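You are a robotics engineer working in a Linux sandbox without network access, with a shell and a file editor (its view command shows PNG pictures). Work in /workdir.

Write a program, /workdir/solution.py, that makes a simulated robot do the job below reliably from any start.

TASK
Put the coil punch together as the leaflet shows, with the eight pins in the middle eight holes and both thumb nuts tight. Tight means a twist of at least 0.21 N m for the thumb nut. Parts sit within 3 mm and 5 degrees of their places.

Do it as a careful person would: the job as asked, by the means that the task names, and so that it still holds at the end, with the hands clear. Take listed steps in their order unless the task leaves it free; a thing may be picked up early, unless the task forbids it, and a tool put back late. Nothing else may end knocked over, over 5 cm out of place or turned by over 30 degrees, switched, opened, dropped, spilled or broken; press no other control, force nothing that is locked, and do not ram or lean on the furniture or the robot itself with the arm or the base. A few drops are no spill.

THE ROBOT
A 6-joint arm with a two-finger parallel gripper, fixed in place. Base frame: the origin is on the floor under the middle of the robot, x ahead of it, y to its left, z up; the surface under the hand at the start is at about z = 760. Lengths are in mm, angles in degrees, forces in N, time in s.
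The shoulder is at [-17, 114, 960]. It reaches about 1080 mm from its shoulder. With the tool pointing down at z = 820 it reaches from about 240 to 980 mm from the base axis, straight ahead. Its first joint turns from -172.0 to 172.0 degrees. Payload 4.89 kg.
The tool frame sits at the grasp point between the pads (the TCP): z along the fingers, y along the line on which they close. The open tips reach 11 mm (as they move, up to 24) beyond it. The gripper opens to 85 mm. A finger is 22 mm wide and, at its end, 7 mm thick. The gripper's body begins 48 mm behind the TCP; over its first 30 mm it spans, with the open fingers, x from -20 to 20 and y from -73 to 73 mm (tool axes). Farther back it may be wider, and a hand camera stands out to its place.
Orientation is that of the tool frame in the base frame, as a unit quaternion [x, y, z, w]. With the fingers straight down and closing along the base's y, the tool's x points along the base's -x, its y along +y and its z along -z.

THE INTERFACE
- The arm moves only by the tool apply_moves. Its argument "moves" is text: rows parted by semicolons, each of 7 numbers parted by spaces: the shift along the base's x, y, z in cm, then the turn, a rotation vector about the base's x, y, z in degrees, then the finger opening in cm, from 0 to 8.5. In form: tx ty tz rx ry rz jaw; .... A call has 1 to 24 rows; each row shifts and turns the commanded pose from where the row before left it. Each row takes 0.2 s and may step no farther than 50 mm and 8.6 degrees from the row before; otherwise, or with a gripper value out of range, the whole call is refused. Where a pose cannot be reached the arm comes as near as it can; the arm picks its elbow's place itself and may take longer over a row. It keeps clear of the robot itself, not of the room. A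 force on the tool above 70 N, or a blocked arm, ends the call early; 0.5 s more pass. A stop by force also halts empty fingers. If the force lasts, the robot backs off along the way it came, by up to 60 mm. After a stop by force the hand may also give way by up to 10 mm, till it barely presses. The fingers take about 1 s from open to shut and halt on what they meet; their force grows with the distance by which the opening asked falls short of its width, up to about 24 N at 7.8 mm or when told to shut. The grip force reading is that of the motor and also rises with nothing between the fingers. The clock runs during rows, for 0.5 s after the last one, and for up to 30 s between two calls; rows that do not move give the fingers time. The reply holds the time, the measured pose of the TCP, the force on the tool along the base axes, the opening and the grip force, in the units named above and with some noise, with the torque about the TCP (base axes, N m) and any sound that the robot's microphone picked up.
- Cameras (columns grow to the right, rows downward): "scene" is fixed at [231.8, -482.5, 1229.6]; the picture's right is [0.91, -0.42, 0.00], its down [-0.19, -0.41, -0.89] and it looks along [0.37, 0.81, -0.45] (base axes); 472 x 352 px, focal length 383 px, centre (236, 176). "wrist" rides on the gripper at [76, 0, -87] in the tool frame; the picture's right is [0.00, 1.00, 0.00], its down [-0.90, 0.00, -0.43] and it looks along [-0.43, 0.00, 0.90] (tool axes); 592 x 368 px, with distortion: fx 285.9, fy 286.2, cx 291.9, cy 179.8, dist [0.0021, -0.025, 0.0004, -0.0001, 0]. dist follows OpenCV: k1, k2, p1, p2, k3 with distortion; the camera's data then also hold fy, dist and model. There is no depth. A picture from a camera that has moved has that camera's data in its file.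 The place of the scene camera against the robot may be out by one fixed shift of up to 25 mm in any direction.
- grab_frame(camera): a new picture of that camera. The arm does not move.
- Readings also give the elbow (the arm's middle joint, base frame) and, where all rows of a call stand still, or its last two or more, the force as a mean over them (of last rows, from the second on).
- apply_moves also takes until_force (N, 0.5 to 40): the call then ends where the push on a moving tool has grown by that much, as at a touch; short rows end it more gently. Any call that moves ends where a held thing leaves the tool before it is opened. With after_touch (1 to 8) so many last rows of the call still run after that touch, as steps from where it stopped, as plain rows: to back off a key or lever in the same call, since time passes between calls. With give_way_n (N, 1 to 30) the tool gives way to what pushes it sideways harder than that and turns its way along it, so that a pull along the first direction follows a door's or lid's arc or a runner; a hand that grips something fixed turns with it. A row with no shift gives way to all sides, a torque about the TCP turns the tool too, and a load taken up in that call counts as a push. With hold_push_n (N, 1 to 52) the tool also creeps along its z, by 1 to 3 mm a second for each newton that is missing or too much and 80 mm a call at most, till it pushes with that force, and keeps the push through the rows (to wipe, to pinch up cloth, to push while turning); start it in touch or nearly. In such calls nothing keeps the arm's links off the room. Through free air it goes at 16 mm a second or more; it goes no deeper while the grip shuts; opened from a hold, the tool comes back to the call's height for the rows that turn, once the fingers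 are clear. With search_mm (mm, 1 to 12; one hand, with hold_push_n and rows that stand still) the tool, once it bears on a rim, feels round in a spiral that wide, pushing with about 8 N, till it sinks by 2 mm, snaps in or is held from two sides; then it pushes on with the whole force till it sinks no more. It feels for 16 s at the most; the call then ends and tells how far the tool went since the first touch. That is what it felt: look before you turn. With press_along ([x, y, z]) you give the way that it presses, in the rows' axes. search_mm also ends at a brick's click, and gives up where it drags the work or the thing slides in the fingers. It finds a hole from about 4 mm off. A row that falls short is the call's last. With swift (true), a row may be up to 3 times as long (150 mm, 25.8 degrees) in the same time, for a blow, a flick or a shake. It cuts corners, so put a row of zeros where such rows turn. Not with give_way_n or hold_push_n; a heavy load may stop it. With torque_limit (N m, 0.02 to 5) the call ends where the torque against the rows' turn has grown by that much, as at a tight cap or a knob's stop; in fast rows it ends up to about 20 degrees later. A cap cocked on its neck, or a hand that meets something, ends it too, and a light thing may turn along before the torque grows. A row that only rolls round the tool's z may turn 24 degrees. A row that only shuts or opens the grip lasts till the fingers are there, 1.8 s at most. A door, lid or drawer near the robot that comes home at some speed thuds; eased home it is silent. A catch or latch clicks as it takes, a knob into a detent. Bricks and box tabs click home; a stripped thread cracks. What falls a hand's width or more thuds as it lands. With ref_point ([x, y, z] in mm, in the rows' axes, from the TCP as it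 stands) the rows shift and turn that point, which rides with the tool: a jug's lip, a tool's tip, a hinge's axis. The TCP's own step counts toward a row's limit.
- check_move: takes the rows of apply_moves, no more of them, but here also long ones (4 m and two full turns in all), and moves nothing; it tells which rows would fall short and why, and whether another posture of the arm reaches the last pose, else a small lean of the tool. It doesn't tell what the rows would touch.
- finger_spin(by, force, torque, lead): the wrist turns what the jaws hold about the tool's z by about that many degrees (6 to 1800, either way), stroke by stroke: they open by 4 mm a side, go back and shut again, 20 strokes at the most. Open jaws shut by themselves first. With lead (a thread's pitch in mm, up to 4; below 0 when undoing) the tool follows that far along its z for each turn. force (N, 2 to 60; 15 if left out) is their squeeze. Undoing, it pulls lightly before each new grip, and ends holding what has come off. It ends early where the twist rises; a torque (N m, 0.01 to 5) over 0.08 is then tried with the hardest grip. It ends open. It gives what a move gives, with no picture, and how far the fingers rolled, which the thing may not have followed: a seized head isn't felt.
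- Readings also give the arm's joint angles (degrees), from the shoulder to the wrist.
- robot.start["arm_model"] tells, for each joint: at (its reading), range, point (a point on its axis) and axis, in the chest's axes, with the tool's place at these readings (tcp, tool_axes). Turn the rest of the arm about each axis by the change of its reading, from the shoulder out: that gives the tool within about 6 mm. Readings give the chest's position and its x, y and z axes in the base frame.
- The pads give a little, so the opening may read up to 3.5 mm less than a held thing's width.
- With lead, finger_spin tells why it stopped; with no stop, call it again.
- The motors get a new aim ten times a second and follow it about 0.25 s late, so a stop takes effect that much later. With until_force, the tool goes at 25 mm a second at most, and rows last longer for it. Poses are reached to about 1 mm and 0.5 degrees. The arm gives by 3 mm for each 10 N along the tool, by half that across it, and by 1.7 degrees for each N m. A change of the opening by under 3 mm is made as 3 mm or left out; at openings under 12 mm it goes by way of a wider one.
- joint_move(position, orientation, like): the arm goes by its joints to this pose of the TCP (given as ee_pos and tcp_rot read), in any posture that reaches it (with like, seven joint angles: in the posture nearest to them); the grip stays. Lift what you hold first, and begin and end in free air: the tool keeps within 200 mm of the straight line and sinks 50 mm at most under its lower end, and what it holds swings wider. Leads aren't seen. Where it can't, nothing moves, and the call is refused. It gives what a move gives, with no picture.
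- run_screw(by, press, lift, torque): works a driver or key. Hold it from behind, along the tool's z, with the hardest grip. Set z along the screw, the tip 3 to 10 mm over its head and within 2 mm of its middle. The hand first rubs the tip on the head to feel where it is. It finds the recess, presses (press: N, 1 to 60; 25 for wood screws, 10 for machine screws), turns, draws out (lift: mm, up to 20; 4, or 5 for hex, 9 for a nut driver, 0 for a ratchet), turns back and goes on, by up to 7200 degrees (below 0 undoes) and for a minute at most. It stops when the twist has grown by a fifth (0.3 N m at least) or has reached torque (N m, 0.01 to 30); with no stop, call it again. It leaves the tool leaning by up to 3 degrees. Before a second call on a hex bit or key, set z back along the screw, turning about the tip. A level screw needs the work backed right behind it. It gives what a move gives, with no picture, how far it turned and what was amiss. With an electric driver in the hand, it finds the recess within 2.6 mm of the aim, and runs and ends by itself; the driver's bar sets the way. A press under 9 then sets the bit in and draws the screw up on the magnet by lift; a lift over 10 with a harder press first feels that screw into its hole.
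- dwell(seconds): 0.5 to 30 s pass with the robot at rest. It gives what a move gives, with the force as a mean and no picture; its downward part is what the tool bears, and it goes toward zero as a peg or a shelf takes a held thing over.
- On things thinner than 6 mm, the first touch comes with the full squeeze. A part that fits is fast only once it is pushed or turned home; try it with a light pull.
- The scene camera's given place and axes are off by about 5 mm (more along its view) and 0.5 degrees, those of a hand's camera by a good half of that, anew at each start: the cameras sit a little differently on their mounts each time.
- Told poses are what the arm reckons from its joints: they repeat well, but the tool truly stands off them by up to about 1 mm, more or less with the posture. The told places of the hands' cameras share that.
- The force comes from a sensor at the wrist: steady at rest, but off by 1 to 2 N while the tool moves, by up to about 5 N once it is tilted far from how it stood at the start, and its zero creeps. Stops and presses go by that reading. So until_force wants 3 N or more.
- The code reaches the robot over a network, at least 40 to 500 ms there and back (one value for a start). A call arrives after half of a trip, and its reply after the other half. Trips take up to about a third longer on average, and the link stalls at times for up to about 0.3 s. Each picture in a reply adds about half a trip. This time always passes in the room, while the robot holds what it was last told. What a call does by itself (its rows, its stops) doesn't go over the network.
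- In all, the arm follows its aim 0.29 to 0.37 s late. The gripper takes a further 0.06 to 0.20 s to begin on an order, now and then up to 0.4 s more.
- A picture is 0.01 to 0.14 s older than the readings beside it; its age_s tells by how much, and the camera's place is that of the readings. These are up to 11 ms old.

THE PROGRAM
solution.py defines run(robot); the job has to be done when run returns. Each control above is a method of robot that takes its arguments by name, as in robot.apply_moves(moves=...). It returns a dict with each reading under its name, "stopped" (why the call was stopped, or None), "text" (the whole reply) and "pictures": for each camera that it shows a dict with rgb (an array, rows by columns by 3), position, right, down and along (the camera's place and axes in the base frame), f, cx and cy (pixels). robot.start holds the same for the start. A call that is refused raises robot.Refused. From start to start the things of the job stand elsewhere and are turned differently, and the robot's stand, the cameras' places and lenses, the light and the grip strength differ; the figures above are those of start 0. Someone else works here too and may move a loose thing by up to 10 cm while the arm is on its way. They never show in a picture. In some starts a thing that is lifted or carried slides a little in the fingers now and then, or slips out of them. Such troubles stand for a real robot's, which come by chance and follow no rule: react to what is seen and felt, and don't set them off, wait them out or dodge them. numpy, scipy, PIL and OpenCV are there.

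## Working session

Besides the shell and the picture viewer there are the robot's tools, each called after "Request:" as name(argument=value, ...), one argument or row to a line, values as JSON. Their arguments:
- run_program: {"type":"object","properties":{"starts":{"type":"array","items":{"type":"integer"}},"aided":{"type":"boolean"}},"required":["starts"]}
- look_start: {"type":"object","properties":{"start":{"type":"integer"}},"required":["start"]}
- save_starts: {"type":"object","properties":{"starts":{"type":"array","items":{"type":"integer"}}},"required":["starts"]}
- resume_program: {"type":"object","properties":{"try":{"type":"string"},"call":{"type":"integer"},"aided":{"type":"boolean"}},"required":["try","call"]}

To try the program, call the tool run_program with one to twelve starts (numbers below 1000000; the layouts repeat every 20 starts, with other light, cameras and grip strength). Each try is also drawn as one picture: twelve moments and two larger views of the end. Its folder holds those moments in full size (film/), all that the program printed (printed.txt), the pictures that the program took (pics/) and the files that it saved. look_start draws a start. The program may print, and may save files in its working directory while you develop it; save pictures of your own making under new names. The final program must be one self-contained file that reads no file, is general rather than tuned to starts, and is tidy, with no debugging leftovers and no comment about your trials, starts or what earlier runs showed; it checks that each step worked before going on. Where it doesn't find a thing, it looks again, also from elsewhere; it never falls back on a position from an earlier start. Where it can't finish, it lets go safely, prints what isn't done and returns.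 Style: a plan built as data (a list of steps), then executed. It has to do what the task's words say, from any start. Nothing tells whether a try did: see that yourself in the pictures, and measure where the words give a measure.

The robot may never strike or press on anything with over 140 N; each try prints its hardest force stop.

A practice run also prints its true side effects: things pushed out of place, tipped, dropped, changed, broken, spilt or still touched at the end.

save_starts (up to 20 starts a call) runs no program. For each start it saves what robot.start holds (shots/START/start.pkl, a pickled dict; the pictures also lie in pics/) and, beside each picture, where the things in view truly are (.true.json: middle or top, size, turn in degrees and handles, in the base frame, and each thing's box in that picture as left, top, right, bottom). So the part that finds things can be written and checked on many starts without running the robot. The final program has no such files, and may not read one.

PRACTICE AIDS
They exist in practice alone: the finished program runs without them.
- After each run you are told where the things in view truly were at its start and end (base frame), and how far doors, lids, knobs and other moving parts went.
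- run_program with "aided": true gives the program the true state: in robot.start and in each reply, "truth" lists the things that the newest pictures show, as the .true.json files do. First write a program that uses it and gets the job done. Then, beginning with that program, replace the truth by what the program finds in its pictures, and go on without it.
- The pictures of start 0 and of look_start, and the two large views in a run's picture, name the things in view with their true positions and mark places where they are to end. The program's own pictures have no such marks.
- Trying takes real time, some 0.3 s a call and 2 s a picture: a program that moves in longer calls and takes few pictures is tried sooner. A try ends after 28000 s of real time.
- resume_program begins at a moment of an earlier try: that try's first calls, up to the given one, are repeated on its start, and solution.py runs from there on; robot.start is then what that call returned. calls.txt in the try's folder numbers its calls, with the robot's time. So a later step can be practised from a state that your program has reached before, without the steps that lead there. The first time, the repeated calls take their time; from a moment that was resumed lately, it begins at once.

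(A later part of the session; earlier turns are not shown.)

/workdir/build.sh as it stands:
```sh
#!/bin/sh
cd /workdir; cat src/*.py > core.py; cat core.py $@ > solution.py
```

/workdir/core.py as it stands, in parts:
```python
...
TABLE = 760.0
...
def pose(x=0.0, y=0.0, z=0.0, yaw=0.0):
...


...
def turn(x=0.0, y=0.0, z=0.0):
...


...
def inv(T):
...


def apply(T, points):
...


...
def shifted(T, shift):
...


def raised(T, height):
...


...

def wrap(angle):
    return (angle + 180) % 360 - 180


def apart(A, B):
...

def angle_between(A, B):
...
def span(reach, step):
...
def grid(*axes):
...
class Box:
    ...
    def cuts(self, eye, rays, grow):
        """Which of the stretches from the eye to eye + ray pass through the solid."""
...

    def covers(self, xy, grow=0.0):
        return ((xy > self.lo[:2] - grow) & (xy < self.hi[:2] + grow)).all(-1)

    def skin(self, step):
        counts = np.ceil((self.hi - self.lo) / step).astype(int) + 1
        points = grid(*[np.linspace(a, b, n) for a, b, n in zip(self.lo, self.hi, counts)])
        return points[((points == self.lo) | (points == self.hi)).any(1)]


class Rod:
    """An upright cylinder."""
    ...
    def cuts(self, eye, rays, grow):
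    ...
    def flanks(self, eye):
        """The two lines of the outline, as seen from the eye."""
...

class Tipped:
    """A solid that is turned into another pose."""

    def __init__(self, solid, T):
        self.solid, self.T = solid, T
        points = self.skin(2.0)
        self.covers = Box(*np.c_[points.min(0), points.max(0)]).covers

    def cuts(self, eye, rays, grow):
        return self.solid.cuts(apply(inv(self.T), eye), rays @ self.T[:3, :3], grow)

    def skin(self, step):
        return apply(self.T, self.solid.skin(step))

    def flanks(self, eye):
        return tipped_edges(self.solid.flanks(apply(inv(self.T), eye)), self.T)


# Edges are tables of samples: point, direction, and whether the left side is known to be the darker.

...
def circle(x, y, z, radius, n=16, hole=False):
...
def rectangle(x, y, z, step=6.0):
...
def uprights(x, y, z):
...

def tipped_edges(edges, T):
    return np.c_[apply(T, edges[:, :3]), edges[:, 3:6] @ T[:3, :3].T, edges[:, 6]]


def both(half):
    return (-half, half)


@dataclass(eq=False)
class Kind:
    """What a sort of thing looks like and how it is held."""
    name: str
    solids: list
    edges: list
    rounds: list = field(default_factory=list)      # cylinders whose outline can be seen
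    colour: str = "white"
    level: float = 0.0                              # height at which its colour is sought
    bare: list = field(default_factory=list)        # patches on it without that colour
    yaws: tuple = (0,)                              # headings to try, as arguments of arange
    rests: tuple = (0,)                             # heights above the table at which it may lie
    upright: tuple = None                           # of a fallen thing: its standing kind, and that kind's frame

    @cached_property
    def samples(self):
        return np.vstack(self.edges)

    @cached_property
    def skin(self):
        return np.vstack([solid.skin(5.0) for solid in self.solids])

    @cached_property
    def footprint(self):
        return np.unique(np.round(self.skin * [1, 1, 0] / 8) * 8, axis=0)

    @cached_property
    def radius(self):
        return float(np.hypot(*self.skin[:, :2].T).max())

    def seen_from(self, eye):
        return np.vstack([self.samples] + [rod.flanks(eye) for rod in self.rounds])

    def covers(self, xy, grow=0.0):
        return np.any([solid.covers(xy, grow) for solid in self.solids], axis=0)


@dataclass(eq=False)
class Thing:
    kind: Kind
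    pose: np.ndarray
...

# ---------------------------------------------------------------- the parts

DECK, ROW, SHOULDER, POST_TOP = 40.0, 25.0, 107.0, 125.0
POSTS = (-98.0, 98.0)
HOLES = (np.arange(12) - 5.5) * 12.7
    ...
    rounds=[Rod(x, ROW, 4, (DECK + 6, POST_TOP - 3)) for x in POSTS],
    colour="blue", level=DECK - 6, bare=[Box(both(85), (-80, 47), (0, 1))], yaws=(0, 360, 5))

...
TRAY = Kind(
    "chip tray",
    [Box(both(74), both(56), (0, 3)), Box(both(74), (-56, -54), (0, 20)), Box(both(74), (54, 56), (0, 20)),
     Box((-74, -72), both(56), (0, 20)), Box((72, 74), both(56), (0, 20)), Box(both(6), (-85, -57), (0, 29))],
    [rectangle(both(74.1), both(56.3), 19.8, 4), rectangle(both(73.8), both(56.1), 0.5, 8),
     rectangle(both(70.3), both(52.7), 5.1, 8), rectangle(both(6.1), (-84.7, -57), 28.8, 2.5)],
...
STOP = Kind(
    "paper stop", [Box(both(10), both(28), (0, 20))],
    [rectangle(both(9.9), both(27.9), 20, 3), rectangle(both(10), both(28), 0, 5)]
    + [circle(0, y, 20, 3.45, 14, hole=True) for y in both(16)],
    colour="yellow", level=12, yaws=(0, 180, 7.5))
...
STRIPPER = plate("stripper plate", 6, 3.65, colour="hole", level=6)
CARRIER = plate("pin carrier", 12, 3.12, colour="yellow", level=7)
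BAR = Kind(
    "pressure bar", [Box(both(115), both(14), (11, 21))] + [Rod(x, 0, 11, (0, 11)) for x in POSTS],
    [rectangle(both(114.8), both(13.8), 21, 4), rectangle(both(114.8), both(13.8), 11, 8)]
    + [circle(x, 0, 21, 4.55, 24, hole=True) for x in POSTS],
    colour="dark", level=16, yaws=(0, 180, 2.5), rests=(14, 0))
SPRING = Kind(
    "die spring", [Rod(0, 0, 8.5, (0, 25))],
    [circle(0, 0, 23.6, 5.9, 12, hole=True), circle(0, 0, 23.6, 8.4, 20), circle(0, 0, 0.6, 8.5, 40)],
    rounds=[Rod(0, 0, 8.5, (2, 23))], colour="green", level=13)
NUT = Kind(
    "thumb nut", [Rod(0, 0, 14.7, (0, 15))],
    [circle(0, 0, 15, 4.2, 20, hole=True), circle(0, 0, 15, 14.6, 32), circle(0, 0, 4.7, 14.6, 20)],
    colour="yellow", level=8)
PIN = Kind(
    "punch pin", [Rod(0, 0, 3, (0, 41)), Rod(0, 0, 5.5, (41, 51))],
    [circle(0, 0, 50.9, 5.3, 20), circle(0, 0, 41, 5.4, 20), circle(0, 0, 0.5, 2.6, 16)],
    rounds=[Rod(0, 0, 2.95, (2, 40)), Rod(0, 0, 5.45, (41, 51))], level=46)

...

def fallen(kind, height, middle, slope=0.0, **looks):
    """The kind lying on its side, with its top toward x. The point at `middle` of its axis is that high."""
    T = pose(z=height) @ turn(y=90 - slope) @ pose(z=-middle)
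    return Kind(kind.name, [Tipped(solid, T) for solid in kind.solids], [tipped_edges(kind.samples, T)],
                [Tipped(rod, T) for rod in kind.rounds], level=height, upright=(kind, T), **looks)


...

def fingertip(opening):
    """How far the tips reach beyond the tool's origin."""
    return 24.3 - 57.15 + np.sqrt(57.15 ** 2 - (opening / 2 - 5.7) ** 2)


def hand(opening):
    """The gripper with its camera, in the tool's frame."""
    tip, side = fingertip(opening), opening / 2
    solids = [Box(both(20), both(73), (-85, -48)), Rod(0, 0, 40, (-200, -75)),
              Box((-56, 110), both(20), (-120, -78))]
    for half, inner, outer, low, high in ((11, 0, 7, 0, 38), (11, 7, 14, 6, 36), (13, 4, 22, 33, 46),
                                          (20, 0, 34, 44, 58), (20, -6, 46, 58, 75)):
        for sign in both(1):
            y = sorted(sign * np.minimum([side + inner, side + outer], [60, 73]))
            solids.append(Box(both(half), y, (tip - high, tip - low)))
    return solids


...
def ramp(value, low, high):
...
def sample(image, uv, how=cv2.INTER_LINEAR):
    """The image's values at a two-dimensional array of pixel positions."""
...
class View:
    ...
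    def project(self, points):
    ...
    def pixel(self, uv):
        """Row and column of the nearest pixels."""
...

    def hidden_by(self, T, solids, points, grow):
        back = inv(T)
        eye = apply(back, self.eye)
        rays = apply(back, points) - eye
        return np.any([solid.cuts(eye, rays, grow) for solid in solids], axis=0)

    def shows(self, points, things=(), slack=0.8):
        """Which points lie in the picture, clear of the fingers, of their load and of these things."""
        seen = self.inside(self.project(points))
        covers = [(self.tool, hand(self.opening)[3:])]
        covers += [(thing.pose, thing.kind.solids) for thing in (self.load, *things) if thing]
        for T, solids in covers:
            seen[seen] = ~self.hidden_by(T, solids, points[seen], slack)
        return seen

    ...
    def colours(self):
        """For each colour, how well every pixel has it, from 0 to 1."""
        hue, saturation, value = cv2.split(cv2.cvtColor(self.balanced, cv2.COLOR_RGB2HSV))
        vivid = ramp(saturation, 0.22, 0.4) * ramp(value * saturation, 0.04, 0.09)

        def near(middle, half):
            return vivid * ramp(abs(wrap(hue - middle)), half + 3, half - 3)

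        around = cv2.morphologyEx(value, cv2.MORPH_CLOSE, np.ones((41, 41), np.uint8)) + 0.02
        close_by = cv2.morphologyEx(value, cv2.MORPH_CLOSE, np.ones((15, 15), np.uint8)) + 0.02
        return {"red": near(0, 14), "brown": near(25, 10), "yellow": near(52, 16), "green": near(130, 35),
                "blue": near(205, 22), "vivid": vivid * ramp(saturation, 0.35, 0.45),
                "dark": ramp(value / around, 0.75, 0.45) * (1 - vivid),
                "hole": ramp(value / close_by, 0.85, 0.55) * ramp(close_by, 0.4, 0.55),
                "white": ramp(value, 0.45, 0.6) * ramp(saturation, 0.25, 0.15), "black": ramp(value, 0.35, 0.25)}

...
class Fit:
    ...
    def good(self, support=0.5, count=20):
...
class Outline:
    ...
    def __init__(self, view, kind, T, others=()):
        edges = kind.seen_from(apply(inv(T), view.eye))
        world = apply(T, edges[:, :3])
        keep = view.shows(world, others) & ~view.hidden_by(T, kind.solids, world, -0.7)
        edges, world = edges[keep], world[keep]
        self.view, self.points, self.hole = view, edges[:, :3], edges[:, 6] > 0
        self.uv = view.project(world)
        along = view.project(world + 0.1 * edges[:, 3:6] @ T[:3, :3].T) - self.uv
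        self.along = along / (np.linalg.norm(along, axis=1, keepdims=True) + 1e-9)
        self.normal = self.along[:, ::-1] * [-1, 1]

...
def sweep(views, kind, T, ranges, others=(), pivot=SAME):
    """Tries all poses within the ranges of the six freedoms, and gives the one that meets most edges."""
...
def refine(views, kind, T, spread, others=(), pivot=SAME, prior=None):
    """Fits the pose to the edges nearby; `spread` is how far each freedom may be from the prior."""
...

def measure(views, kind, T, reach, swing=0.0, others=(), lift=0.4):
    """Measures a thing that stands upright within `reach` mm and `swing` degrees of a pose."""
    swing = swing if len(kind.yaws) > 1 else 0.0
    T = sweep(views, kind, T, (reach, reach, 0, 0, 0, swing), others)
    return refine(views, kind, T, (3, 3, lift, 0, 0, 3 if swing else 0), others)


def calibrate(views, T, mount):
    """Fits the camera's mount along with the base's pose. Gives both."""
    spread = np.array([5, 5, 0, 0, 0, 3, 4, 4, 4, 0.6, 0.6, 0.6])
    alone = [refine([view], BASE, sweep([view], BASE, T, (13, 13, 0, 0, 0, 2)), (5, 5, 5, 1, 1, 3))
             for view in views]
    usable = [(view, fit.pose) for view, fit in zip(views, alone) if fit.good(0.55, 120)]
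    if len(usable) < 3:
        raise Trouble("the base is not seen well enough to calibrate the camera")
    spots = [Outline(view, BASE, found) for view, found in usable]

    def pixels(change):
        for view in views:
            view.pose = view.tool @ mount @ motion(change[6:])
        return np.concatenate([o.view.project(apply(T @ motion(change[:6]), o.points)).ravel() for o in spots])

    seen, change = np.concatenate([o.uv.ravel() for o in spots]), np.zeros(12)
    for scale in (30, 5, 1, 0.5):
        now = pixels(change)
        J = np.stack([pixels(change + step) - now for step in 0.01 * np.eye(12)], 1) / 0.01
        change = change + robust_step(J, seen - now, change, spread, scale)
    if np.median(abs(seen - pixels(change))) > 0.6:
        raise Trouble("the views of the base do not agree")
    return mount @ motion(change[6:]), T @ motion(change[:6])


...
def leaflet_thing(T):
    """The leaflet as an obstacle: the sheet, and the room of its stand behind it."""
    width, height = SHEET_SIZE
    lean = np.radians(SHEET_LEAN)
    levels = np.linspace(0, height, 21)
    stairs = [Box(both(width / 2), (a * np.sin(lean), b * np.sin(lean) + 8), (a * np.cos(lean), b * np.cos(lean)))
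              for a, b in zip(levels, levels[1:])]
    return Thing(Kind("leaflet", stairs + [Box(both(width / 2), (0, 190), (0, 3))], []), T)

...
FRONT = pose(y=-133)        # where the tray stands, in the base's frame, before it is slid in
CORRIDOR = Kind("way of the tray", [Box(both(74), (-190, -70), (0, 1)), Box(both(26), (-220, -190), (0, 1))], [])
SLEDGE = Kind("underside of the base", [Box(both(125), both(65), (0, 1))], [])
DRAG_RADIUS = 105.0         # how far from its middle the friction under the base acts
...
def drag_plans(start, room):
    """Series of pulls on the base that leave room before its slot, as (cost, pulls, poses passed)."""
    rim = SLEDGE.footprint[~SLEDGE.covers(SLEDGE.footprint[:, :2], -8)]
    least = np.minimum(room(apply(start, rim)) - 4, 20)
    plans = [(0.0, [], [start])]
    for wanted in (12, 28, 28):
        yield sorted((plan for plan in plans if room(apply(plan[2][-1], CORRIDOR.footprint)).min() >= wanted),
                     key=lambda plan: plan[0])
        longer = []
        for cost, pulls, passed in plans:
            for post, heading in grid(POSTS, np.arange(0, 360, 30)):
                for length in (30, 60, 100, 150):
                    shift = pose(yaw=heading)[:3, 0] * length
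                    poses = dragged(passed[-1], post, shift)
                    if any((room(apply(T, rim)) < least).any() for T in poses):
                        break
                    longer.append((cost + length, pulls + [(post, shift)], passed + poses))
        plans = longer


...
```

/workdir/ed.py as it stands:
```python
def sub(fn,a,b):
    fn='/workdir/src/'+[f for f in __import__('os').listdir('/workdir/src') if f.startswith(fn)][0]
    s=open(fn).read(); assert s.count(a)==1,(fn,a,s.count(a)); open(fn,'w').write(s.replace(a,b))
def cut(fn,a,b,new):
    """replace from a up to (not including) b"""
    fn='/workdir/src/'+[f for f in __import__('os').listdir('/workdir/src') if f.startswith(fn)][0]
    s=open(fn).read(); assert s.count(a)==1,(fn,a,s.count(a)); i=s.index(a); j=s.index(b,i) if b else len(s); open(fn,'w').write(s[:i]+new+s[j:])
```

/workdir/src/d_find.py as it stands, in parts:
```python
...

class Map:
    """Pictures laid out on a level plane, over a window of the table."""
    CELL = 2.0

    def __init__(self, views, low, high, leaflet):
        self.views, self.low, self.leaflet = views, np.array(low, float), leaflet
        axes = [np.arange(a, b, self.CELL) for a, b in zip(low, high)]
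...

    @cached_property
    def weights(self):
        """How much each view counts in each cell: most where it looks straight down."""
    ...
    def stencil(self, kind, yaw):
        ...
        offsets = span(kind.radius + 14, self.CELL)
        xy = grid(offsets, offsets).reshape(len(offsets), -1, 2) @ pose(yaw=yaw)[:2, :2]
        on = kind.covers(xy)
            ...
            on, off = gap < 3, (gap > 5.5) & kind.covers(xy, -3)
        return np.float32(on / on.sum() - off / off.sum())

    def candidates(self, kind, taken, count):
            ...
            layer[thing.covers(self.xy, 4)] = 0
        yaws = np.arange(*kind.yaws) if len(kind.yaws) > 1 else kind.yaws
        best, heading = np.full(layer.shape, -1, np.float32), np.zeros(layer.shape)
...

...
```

View /workdir/v/s.png

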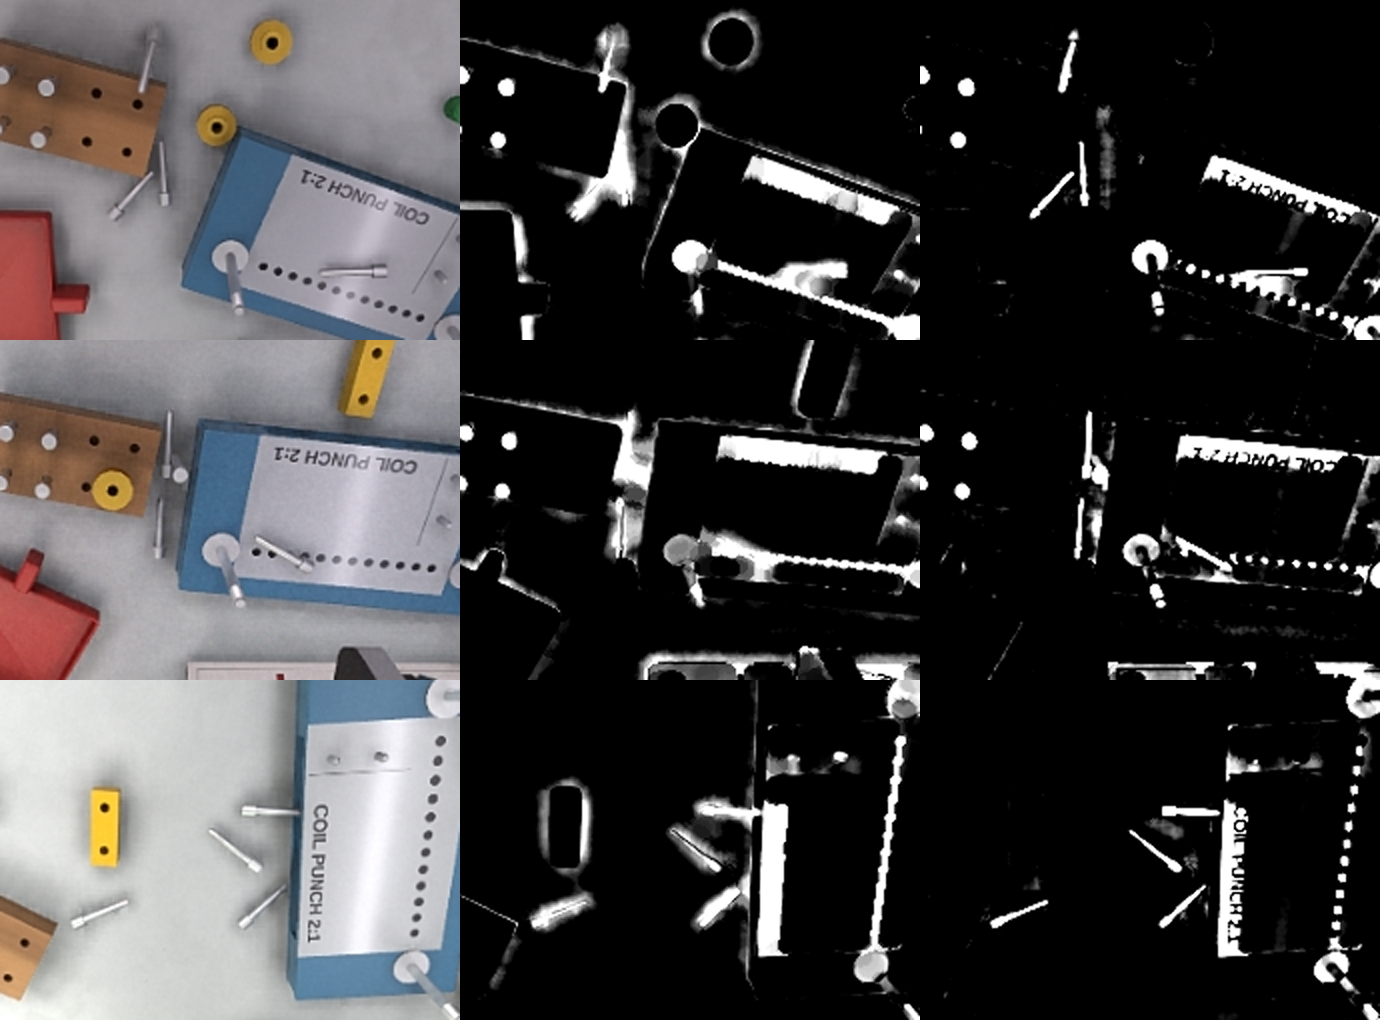

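```bash
cd /workdir && cp -r src /tmp/src_bak1 && python - <<'E'
from ed import *
# ---- shapes
sub('b','''    def covers(self, xy, grow=0.0):
        return ((xy > self.lo[:2] - grow) & (xy < self.hi[:2] + grow)).all(-1)

''','')
sub('b','''    def covers(self, xy, grow=0.0):
        return np.linalg.norm(xy - self.xy, axis=-1) < self.radius + grow

''','')
cut('b','class Tipped:','# Edges are tables','''def hidden(T, solids, eye, points, grow):
    """Which points are hidden from the eye by solids at a pose."""
    back = inv(T)
    eye = apply(back, eye)
    rays = apply(back, points) - eye
    return np.any([solid.cuts(eye, rays, grow) for solid in solids], axis=0)


def under(T, solids, xy, grow=0.0):
    """Which points of the plane have solids at a pose over them."""
    return hidden(T, solids, T[:3, 3] + (0.01, 0.01, 1e6), np.insert(xy, 2, T[2, 3] - 200, axis=-1), grow)


''')
cut('b','def tipped_edges','def both','')
cut('b','@dataclass(eq=False)\nclass Kind','# ---------------------------------------------------------------- the parts','''@dataclass(eq=False)
class Kind:
    """What a sort of thing looks like."""
    name: str
    solids: list
    edges: list = field(default_factory=list)
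    rounds: list = field(default_factory=list)      # cylinders whose outline can be seen
    colour: str = "white"
    level: float = 0.0                              # height at which its colour is sought
    bare: list = field(default_factory=list)        # patches on it without that colour
    yaws: tuple = (0,)                              # headings to try, as arguments of arange
    rests: tuple = (0,)                             # heights above the table at which it may lie

    @cached_property
    def samples(self):
        return np.vstack(self.edges)

    @cached_property
    def skin(self):
        return np.vstack([solid.skin(5.0) for solid in self.solids])

    @cached_property
    def footprint(self):
        return np.unique(np.round(self.skin * [1, 1, 0] / 8) * 8, axis=0)

    @cached_property
    def radius(self):
        return float(np.hypot(*self.skin[:, :2].T).max())

    @cached_property
    def middle(self):
        return pose(z=self.skin[:, 2].max() / 2)

    @property
    def is_round(self):
        return len(self.yaws) == 1

    @property
    def is_long(self):
        return self.radius > 100

    def seen_from(self, eye):
        return np.vstack([self.samples] + [rod.flanks(eye) for rod in self.rounds])

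    def tipped(self, angle):
        """Its pose when it rests on the origin, with its top turned toward x by that angle."""
        T = turn(y=angle) @ inv(self.middle)
        return raised(T, -apply(T, np.vstack([solid.skin(1.0) for solid in self.solids]))[:, 2].min())


@dataclass(eq=False)
class Thing:
    kind: Kind
    pose: np.ndarray
    riders: list = field(default_factory=list)      # things that sit in or on it

    def move_to(self, T):
        for rider in self.riders:
            rider.move_to(T @ inv(self.pose) @ rider.pose)
        self.pose = T

    def riders_at(self, T):
        return [Thing(rider.kind, T @ inv(self.pose) @ rider.pose) for rider in self.riders]

    @property
    def skin(self):
        return apply(self.pose, self.kind.skin)

    @property
    def middle(self):
        return self.pose @ self.kind.middle

    def covers(self, xy, grow=0.0):
        near = np.linalg.norm(xy - self.pose[:2, 3], axis=-1) < self.kind.radius + 2 * grow + 60
        near[near] = under(self.pose, self.kind.solids, xy[near], grow)
        return near

    def is_at(self, T, distance, angle):
        return np.linalg.norm((self.pose - T)[:3, 3]) < distance and angle_between(self.pose, T) < angle


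''')
cut('b','def fallen(','def fingertip','')
sub('b','''    [rectangle(both(9.9), both(27.9), 20, 3), rectangle(both(10), both(28), 0, 5)]
    + [circle(0, y, 20, 3.45, 14, hole=True) for y in both(16)],''','''    [rectangle(both(9.9), both(27.9), 20, 3), rectangle(both(10), both(28), 0, 5), uprights(both(10), both(28), (0, 20))]
    + [circle(0, y, 20, 3.45, 14, hole=True) for y in both(16)],''')
sub('b','''    "thumb nut", [Rod(0, 0, 14.7, (0, 15))],
    [circle(0, 0, 15, 4.2, 20, hole=True), circle(0, 0, 15, 14.6, 32), circle(0, 0, 4.7, 14.6, 20)],''','''    "thumb nut", [Rod(0, 0, 14.7, (4.7, 15)), Rod(0, 0, 8.5, (0, 4.7))],
    [circle(0, 0, 15, 4.2, 20, hole=True), circle(0, 0, 15, 14.6, 32), circle(0, 0, 4.7, 14.6, 20),
     circle(0, 0, 0, 8.5, 16), circle(0, 0, 0, 4.2, 16)],''')
sub('b','Rod(0, 0, 5.45, (41, 51))], level=46)','Rod(0, 0, 5.45, (41, 51))], colour="steel", level=46)')
sub('b','Rod(0, 0, 40, (-200, -75)),\n              Box','Rod(0, 0, 40, (-300, -75)),\n              Box')
sub('a','''def wrap(angle):''','''def tilt_of(T):
    return np.degrees(np.arccos(np.clip(T[2, 2], -1, 1)))


def wrap(angle):''')
# ---- views
cut('c','    def hidden_by(self','    def shows','')
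sub('c','~self.hidden_by(T, solids, points[seen], slack)','~hidden(T, solids, self.eye, points[seen], slack)')
cut('c','    @cached_property\n    def fingers','    @cached_property\n    def balanced','''    def silhouette(self, T, solids, grow):
        """The pixels on and next to solids at a pose."""
        height, width = self.rgb.shape[:2]
        rays = self.rays(grid(np.arange(0.5, height, 2), np.arange(0.5, width, 2))[:, ::-1])
        mask = hidden(T, solids, self.eye, self.eye + 1500 * rays, grow)
        return np.kron(mask.reshape(height // 2, -1), np.ones((2, 2), bool))

    @cached_property
    def fingers(self):
        return self.silhouette(self.tool, hand(self.opening)[3:], 4)

''')
sub('c','~view.hidden_by(T, kind.solids, world, -0.7)','~hidden(T, kind.solids, view.eye, world, -0.7)')
sub('c','''        return {"red"''','''        size = int(17 * self.focal[0] / (self.eye[2] - TABLE - 20)) | 1
        beside = cv2.morphologyEx(value, cv2.MORPH_OPEN, cv2.getStructuringElement(cv2.MORPH_ELLIPSE, (size, size)))
        return {"red"''')
sub('c','''                "white": ramp(value, 0.45''','''                "steel": ramp(value - beside, 0.04, 0.16) * ramp(saturation, 0.3, 0.15) * ramp(value, 0.4, 0.6),
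                "white": ramp(value, 0.45''')
cut('c','def measure(','def calibrate','''def level_pivot(kind, T):
    """The middle of a thing at a pose, with level axes, in the thing's frame."""
    return inv(T) @ pose(*(T @ kind.middle)[:3, 3])


def measure(views, kind, T, reach, swing=0.0, others=(), lift=0.4):
    """Measures a thing that may have shifted by `reach` mm and swung by `swing` degrees from a pose."""
    swing = 0.0 if kind.is_round and abs(T[2, 2]) > 0.99 else swing
    T = sweep(views, kind, T, (reach, reach, 0, 0, 0, swing), others, level_pivot(kind, T))
    return refine(views, kind, T, (3, 3, lift, 0, 0, 3 if swing else 0), others, level_pivot(kind, T))


''')
sub('c','[Box(both(width / 2), (0, 190), (0, 3))], []), T)','[Box(both(width / 2), (0, 190), (0, 3))]), T)')
# ---- find
cut('d','''        xy = grid(offsets, offsets).reshape(len(offsets), -1, 2) @''','''        return np.float32(on''','''        xy, T = grid(offsets, offsets).reshape(len(offsets), -1, 2), pose(yaw=yaw)
        on = under(T, kind.solids, xy)
        off = under(T, kind.solids, xy, 13) & ~under(T, kind.solids, xy, 5)
        if kind.bare:
            on, off = on & ~under(T, kind.bare, xy), off | under(T, kind.bare, xy, -3)
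        if kind.colour == "hole":
            on, off = under(T, bores(3), xy), under(T, [Box(both(112), both(14), (0, 1))], xy) & ~under(T, bores(5.5), xy)
''')
sub('d','if len(kind.yaws) > 1 else kind.yaws','if not kind.is_round else kind.yaws')
sub('d','''class Map:''','''def bores(radius):
    return [Rod(x, 0, radius, (0, 1)) for x in (*HOLES, *POSTS)]


class Map:''')
sub('b','bare=[Box(both(85), (-80, 47), (0, 1))]','bare=[Box(both(85), (-80, 47), (0, DECK))]')
sub('f','Box(both(26), (-220, -190), (0, 1))], [])','Box(both(26), (-220, -190), (0, 1))])')
sub('f','[Box(both(125), both(65), (0, 1))], [])','[Box(both(125), both(65), (0, 1))])')
sub('f','rim = SLEDGE.footprint[~SLEDGE.covers(SLEDGE.footprint[:, :2], -8)]','rim = SLEDGE.footprint[(abs(SLEDGE.footprint[:, :2]) > (117, 57)).any(1)]')
E
cat > src/d_hunt.py <<'E'


# ---------------------------------------------------------------- finding fallen things

def ring(x, y, z):
    return np.array([(a, b, z) for a in np.atleast_1d(x) for b in np.atleast_1d(y)], float)


def slab_marks(length, width, z):
    """Points just inside the rim of a coloured slab, and points just outside."""
    def rim(grow):
        return np.vstack([ring(np.linspace(-length, length, 7) * (1 - 3 / length), both(width + grow), z),
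                          ring(both(length + grow), np.linspace(-width, width, 3) * (1 - 3 / width), z)])
    return rim(-3), rim(6)


def drum_marks(radius, levels):
    return tuple(np.vstack([circle(0, 0, z, r, 8)[:, :3] for z in levels]) for r in (radius - 3, radius + 8))


def tilts(pitches, rolls=(0,)):
    return [turn(x=roll) @ turn(y=pitch) for pitch in pitches for roll in rolls]


# For each part: points with its colour (the first one near its middle) and without, and the attitudes to try.
BORES = np.r_[HOLES[5], np.delete(HOLES, (5, 8)), POSTS]
MARKS = {
    TRAY: (np.vstack([ring(0, 0, 5), slab_marks(74, 56, 14)[0], ring(0, (-66, -74, -80), 22)]),
           np.vstack([slab_marks(74, 56, 14)[1], ring(0, (66, 74, 80), 22)]), tilts(span(30, 15), span(30, 15)), 5),
    STOP: (*[np.vstack([ring(0, 0, 12)] * inner + [points[:, [1, 0, 2]]])
             for inner, points in zip((1, 0), slab_marks(28, 10, 12))], tilts((0, 45, 90), span(30, 15)), 10),
    STRIPPER: (ring(BORES, 0, 6), np.vstack([ring(BORES + 6.35, 0, 6), ring(BORES[::2], both(9), 6),
                                             ring([HOLES[8]] * 3, 0, 6)]), tilts(span(40, 5)), 2),
    CARRIER: (*[np.vstack([ring(0, 0, 8)] * inner + [points])
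                for inner, points in zip((1, 0), slab_marks(115, 17, 8))], tilts(span(40, 5)), 2.5),
    BAR: (*[np.vstack([ring(0, 0, 17)] * inner + [points])
            for inner, points in zip((1, 0), slab_marks(115, 14, 17))], tilts(span(40, 5)), 2.5),
    SPRING: (*[np.vstack([ring(0, 0, 12)] * inner + [points])
               for inner, points in zip((1, 0), drum_marks(8.5, (4, 21)))], tilts((0, 45, 90)), 20),
    NUT: (*[np.vstack([ring(9, 0, 10)] * inner + [points])
            for inner, points in zip((1, 0), drum_marks(14.7, (10,)))], tilts(range(0, 181, 36)), 30),
    PIN: (np.vstack([ring(0, 0, z) for z in (25, 3, 8, 14, 19, 31, 37, 43, 48)] + [ring(0, both(2.5), 46)]),
          np.vstack([ring(0, both(7), z) for z in (3, 14, 25, 35)] + [ring(0, both(10), 46)]
                    + [ring(0, 0, z) for z in (-6, -10, 57, 61)]), tilts(np.arange(26.5, 150, 12)), 6),
}


class Space:
    """How well several views agree on the colour of a kind, in the cells of the space over a window of the table."""
    CELL = np.array([2.0, 2.0, 3.0])

    def __init__(self, views, kind, known, middle, half, height):
        self.kind, self.low = kind, np.r_[np.subtract(middle, half), TABLE - 3]
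        axes = [np.arange(a, a + size, step) for a, size, step in zip(self.low, [*2 * np.full(2, half), height], self.CELL)]
        points = grid(*axes).reshape(len(axes[0]), -1, 3)
        total, count = np.zeros((2, *points.shape[:2]), np.float32)
        for view in views:
            layer, uv = view.colours[kind.colour].copy(), view.project(points)
            for thing in known:
                if thing.kind.colour == kind.colour:
                    layer[view.silhouette(thing.pose, thing.kind.solids, 1.5)] *= 0.2
            seen = view.inside(uv) & ~view.fingers[tuple(np.moveaxis(view.pixel(uv), -1, 0))]
            total += seen * np.sqrt(sample(cv2.GaussianBlur(layer, (0, 0), 0.7), uv) + 0.02)
            count += seen
        self.value = ((total / np.maximum(count, 2)) ** 2).reshape([len(axis) for axis in axes])
        self.value[..., 0] = 0

    def guesses(self, known, places, each):
        """The poses that explain the colour best: for some places, a few that differ in their turn."""
        inner, outer, attitudes, step = MARKS[self.kind]
        cells = np.argwhere(self.value > 0.55)
        cells = cells[~solid_at(known, self.low + cells * self.CELL, 2)]
        cells = cells[np.argsort(-self.value[tuple(cells.T)] * np.random.uniform(0.7, 1, len(cells)))[:8000]]
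        turns = [pose(yaw=yaw) @ attitude for attitude in attitudes for yaw in np.arange(0, 360, step)]
        pad = np.ceil((self.kind.radius + 45) / self.CELL).astype(int)
        value = np.pad(self.value, np.c_[pad, pad])
        strides = np.array(value.strides) // value.itemsize
        marks, at = np.vstack([inner, outer]) - inner[0], (cells + pad) @ strides
        weights = np.float32(np.r_[np.full(len(inner), 1 / len(inner)), np.full(len(outer), -1 / len(outer))])
        scores = np.array([value.ravel()[at[:, None] + np.rint(apply(T, marks) / self.CELL).astype(int) @ strides] @ weights
                           for T in turns])
        points, found = self.low + cells * self.CELL, []
        axes = np.array([T[:3, 2] if self.kind.is_round else T[:3, :3].ravel() / 2 ** 0.5 for T in turns])
        for _ in range(places):
            if not scores.size or scores.max() < 0.25:
                break
            near = np.linalg.norm(points - points[scores.max(0).argmax()], axis=1) < 18
            local, least = scores[:, near], 0.75 * scores.max()
            scores[:, near] = 0
            for _ in range(each):
                which, where = np.unravel_index(local.argmax(), local.shape)
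                if local[which, where] > least:
                    found.append(shifted(turns[which] @ pose(*-inner[0]), points[near][where]))
                    local[np.linalg.norm(axes - axes[which], axis=1) < 0.45] = 0
        return found


def solid_at(things, points, grow):
    """Which points lie inside these things."""
    inside = np.zeros(len(points), bool)
    for thing in things:
        local = apply(inv(thing.pose), points)
        for solid in thing.kind.solids:
            inside |= solid.holds(local, grow)
    return inside


def fit_freely(views, kind, T, others):
    """Fits all freedoms of a thing that lies roughly at a pose."""
    spin = 0 if kind.is_round else 1
    if kind.is_long:
        T = sweep(views, kind, T, (8, 3, 8, 0, 4, 2), others, kind.middle)
        T = sweep(views, kind, T, (2, 4, 4, 36 if kind is not TRAY else 9, 1, 1), others, kind.middle)
    else:
        T = sweep(views, kind, T, (5, 4, 6, 12, 14, 10 * spin), others, kind.middle)
    return refine(views, kind, T, (3, 3, 3, 6, 6, 6 * spin), others, kind.middle)


def hunt(views, kind, known, middle, half, height):
    """Fits for a thing that may lie in any attitude and on anything, the best first."""
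    guesses = Space(views, kind, known, middle, half, height).guesses(known, 4, 5)
    fits = []
    for T in guesses:
        others = [thing for thing in known if apart(thing.pose, T) < thing.kind.radius + kind.radius + 80]
        fit = fit_freely(views, kind, T, others)
        skin = apply(fit.pose, kind.skin)
        if fit.good(0.35, 30) and skin[:, 2].min() > TABLE - 4 and solid_at(others, skin, -1.5).mean() < 0.1:
            fits.append(fit)
    return sorted(fits, key=lambda fit: -fit.support * fit.count ** 0.2)
E
python - <<'E'
import sys; sys.path.insert(0,'/workdir')
from ed import *
sub('b','''    def skin(self, step):
        counts =''','''    def holds(self, points, grow):
        return ((points > self.lo - grow) & (points < self.hi + grow)).all(-1)

    def skin(self, step):
        counts =''')
sub('b','''    def skin(self, step):
        count = int''','''    def holds(self, points, grow):
        return ((np.linalg.norm(points[:, :2] - self.xy, axis=1) < self.radius + grow)
                & (abs(points[:, 2] - self.z.mean()) < np.ptp(self.z) / 2 + grow))

    def skin(self, step):
        count = int''')
E
sed -i 's/if f.startswith(fn)\]\[0\]/if f.startswith(fn)][0]/' ed.py; mv src/d_hunt.py src/d2_hunt.py; mv src/d_find.py src/d1_find.py; ls src; ./build.sh && python -c "import core; print(core.TRAY.radius, core.PIN.tipped(86.5), core.NUT.tipped(180))"
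```

```text
a_head.py
b_shapes.py
c_view.py
d1_find.py
d2_hunt.py
e_arm.py
f_bench.py
g_hand.py
h_work.py
92.80086206496145 [[  0.06104854   0.           0.9981348  -25.45243736]
 [  0.           1.           0.           0.        ]
 [ -0.9981348    0.           0.06104854   2.96800102]
 [  0.           0.           0.           1.        ]] [[-1.00000000e+00  0.00000000e+00  1.22464680e-16 -9.18485099e-16]
 [ 0.00000000e+00  1.00000000e+00  0.00000000e+00  0.00000000e+00]
 [-1.22464680e-16  0.00000000e+00 -1.00000000e+00  1.50000000e+01]
 [ 0.00000000e+00  0.00000000e+00  0.00000000e+00  1.00000000e+00]]
```

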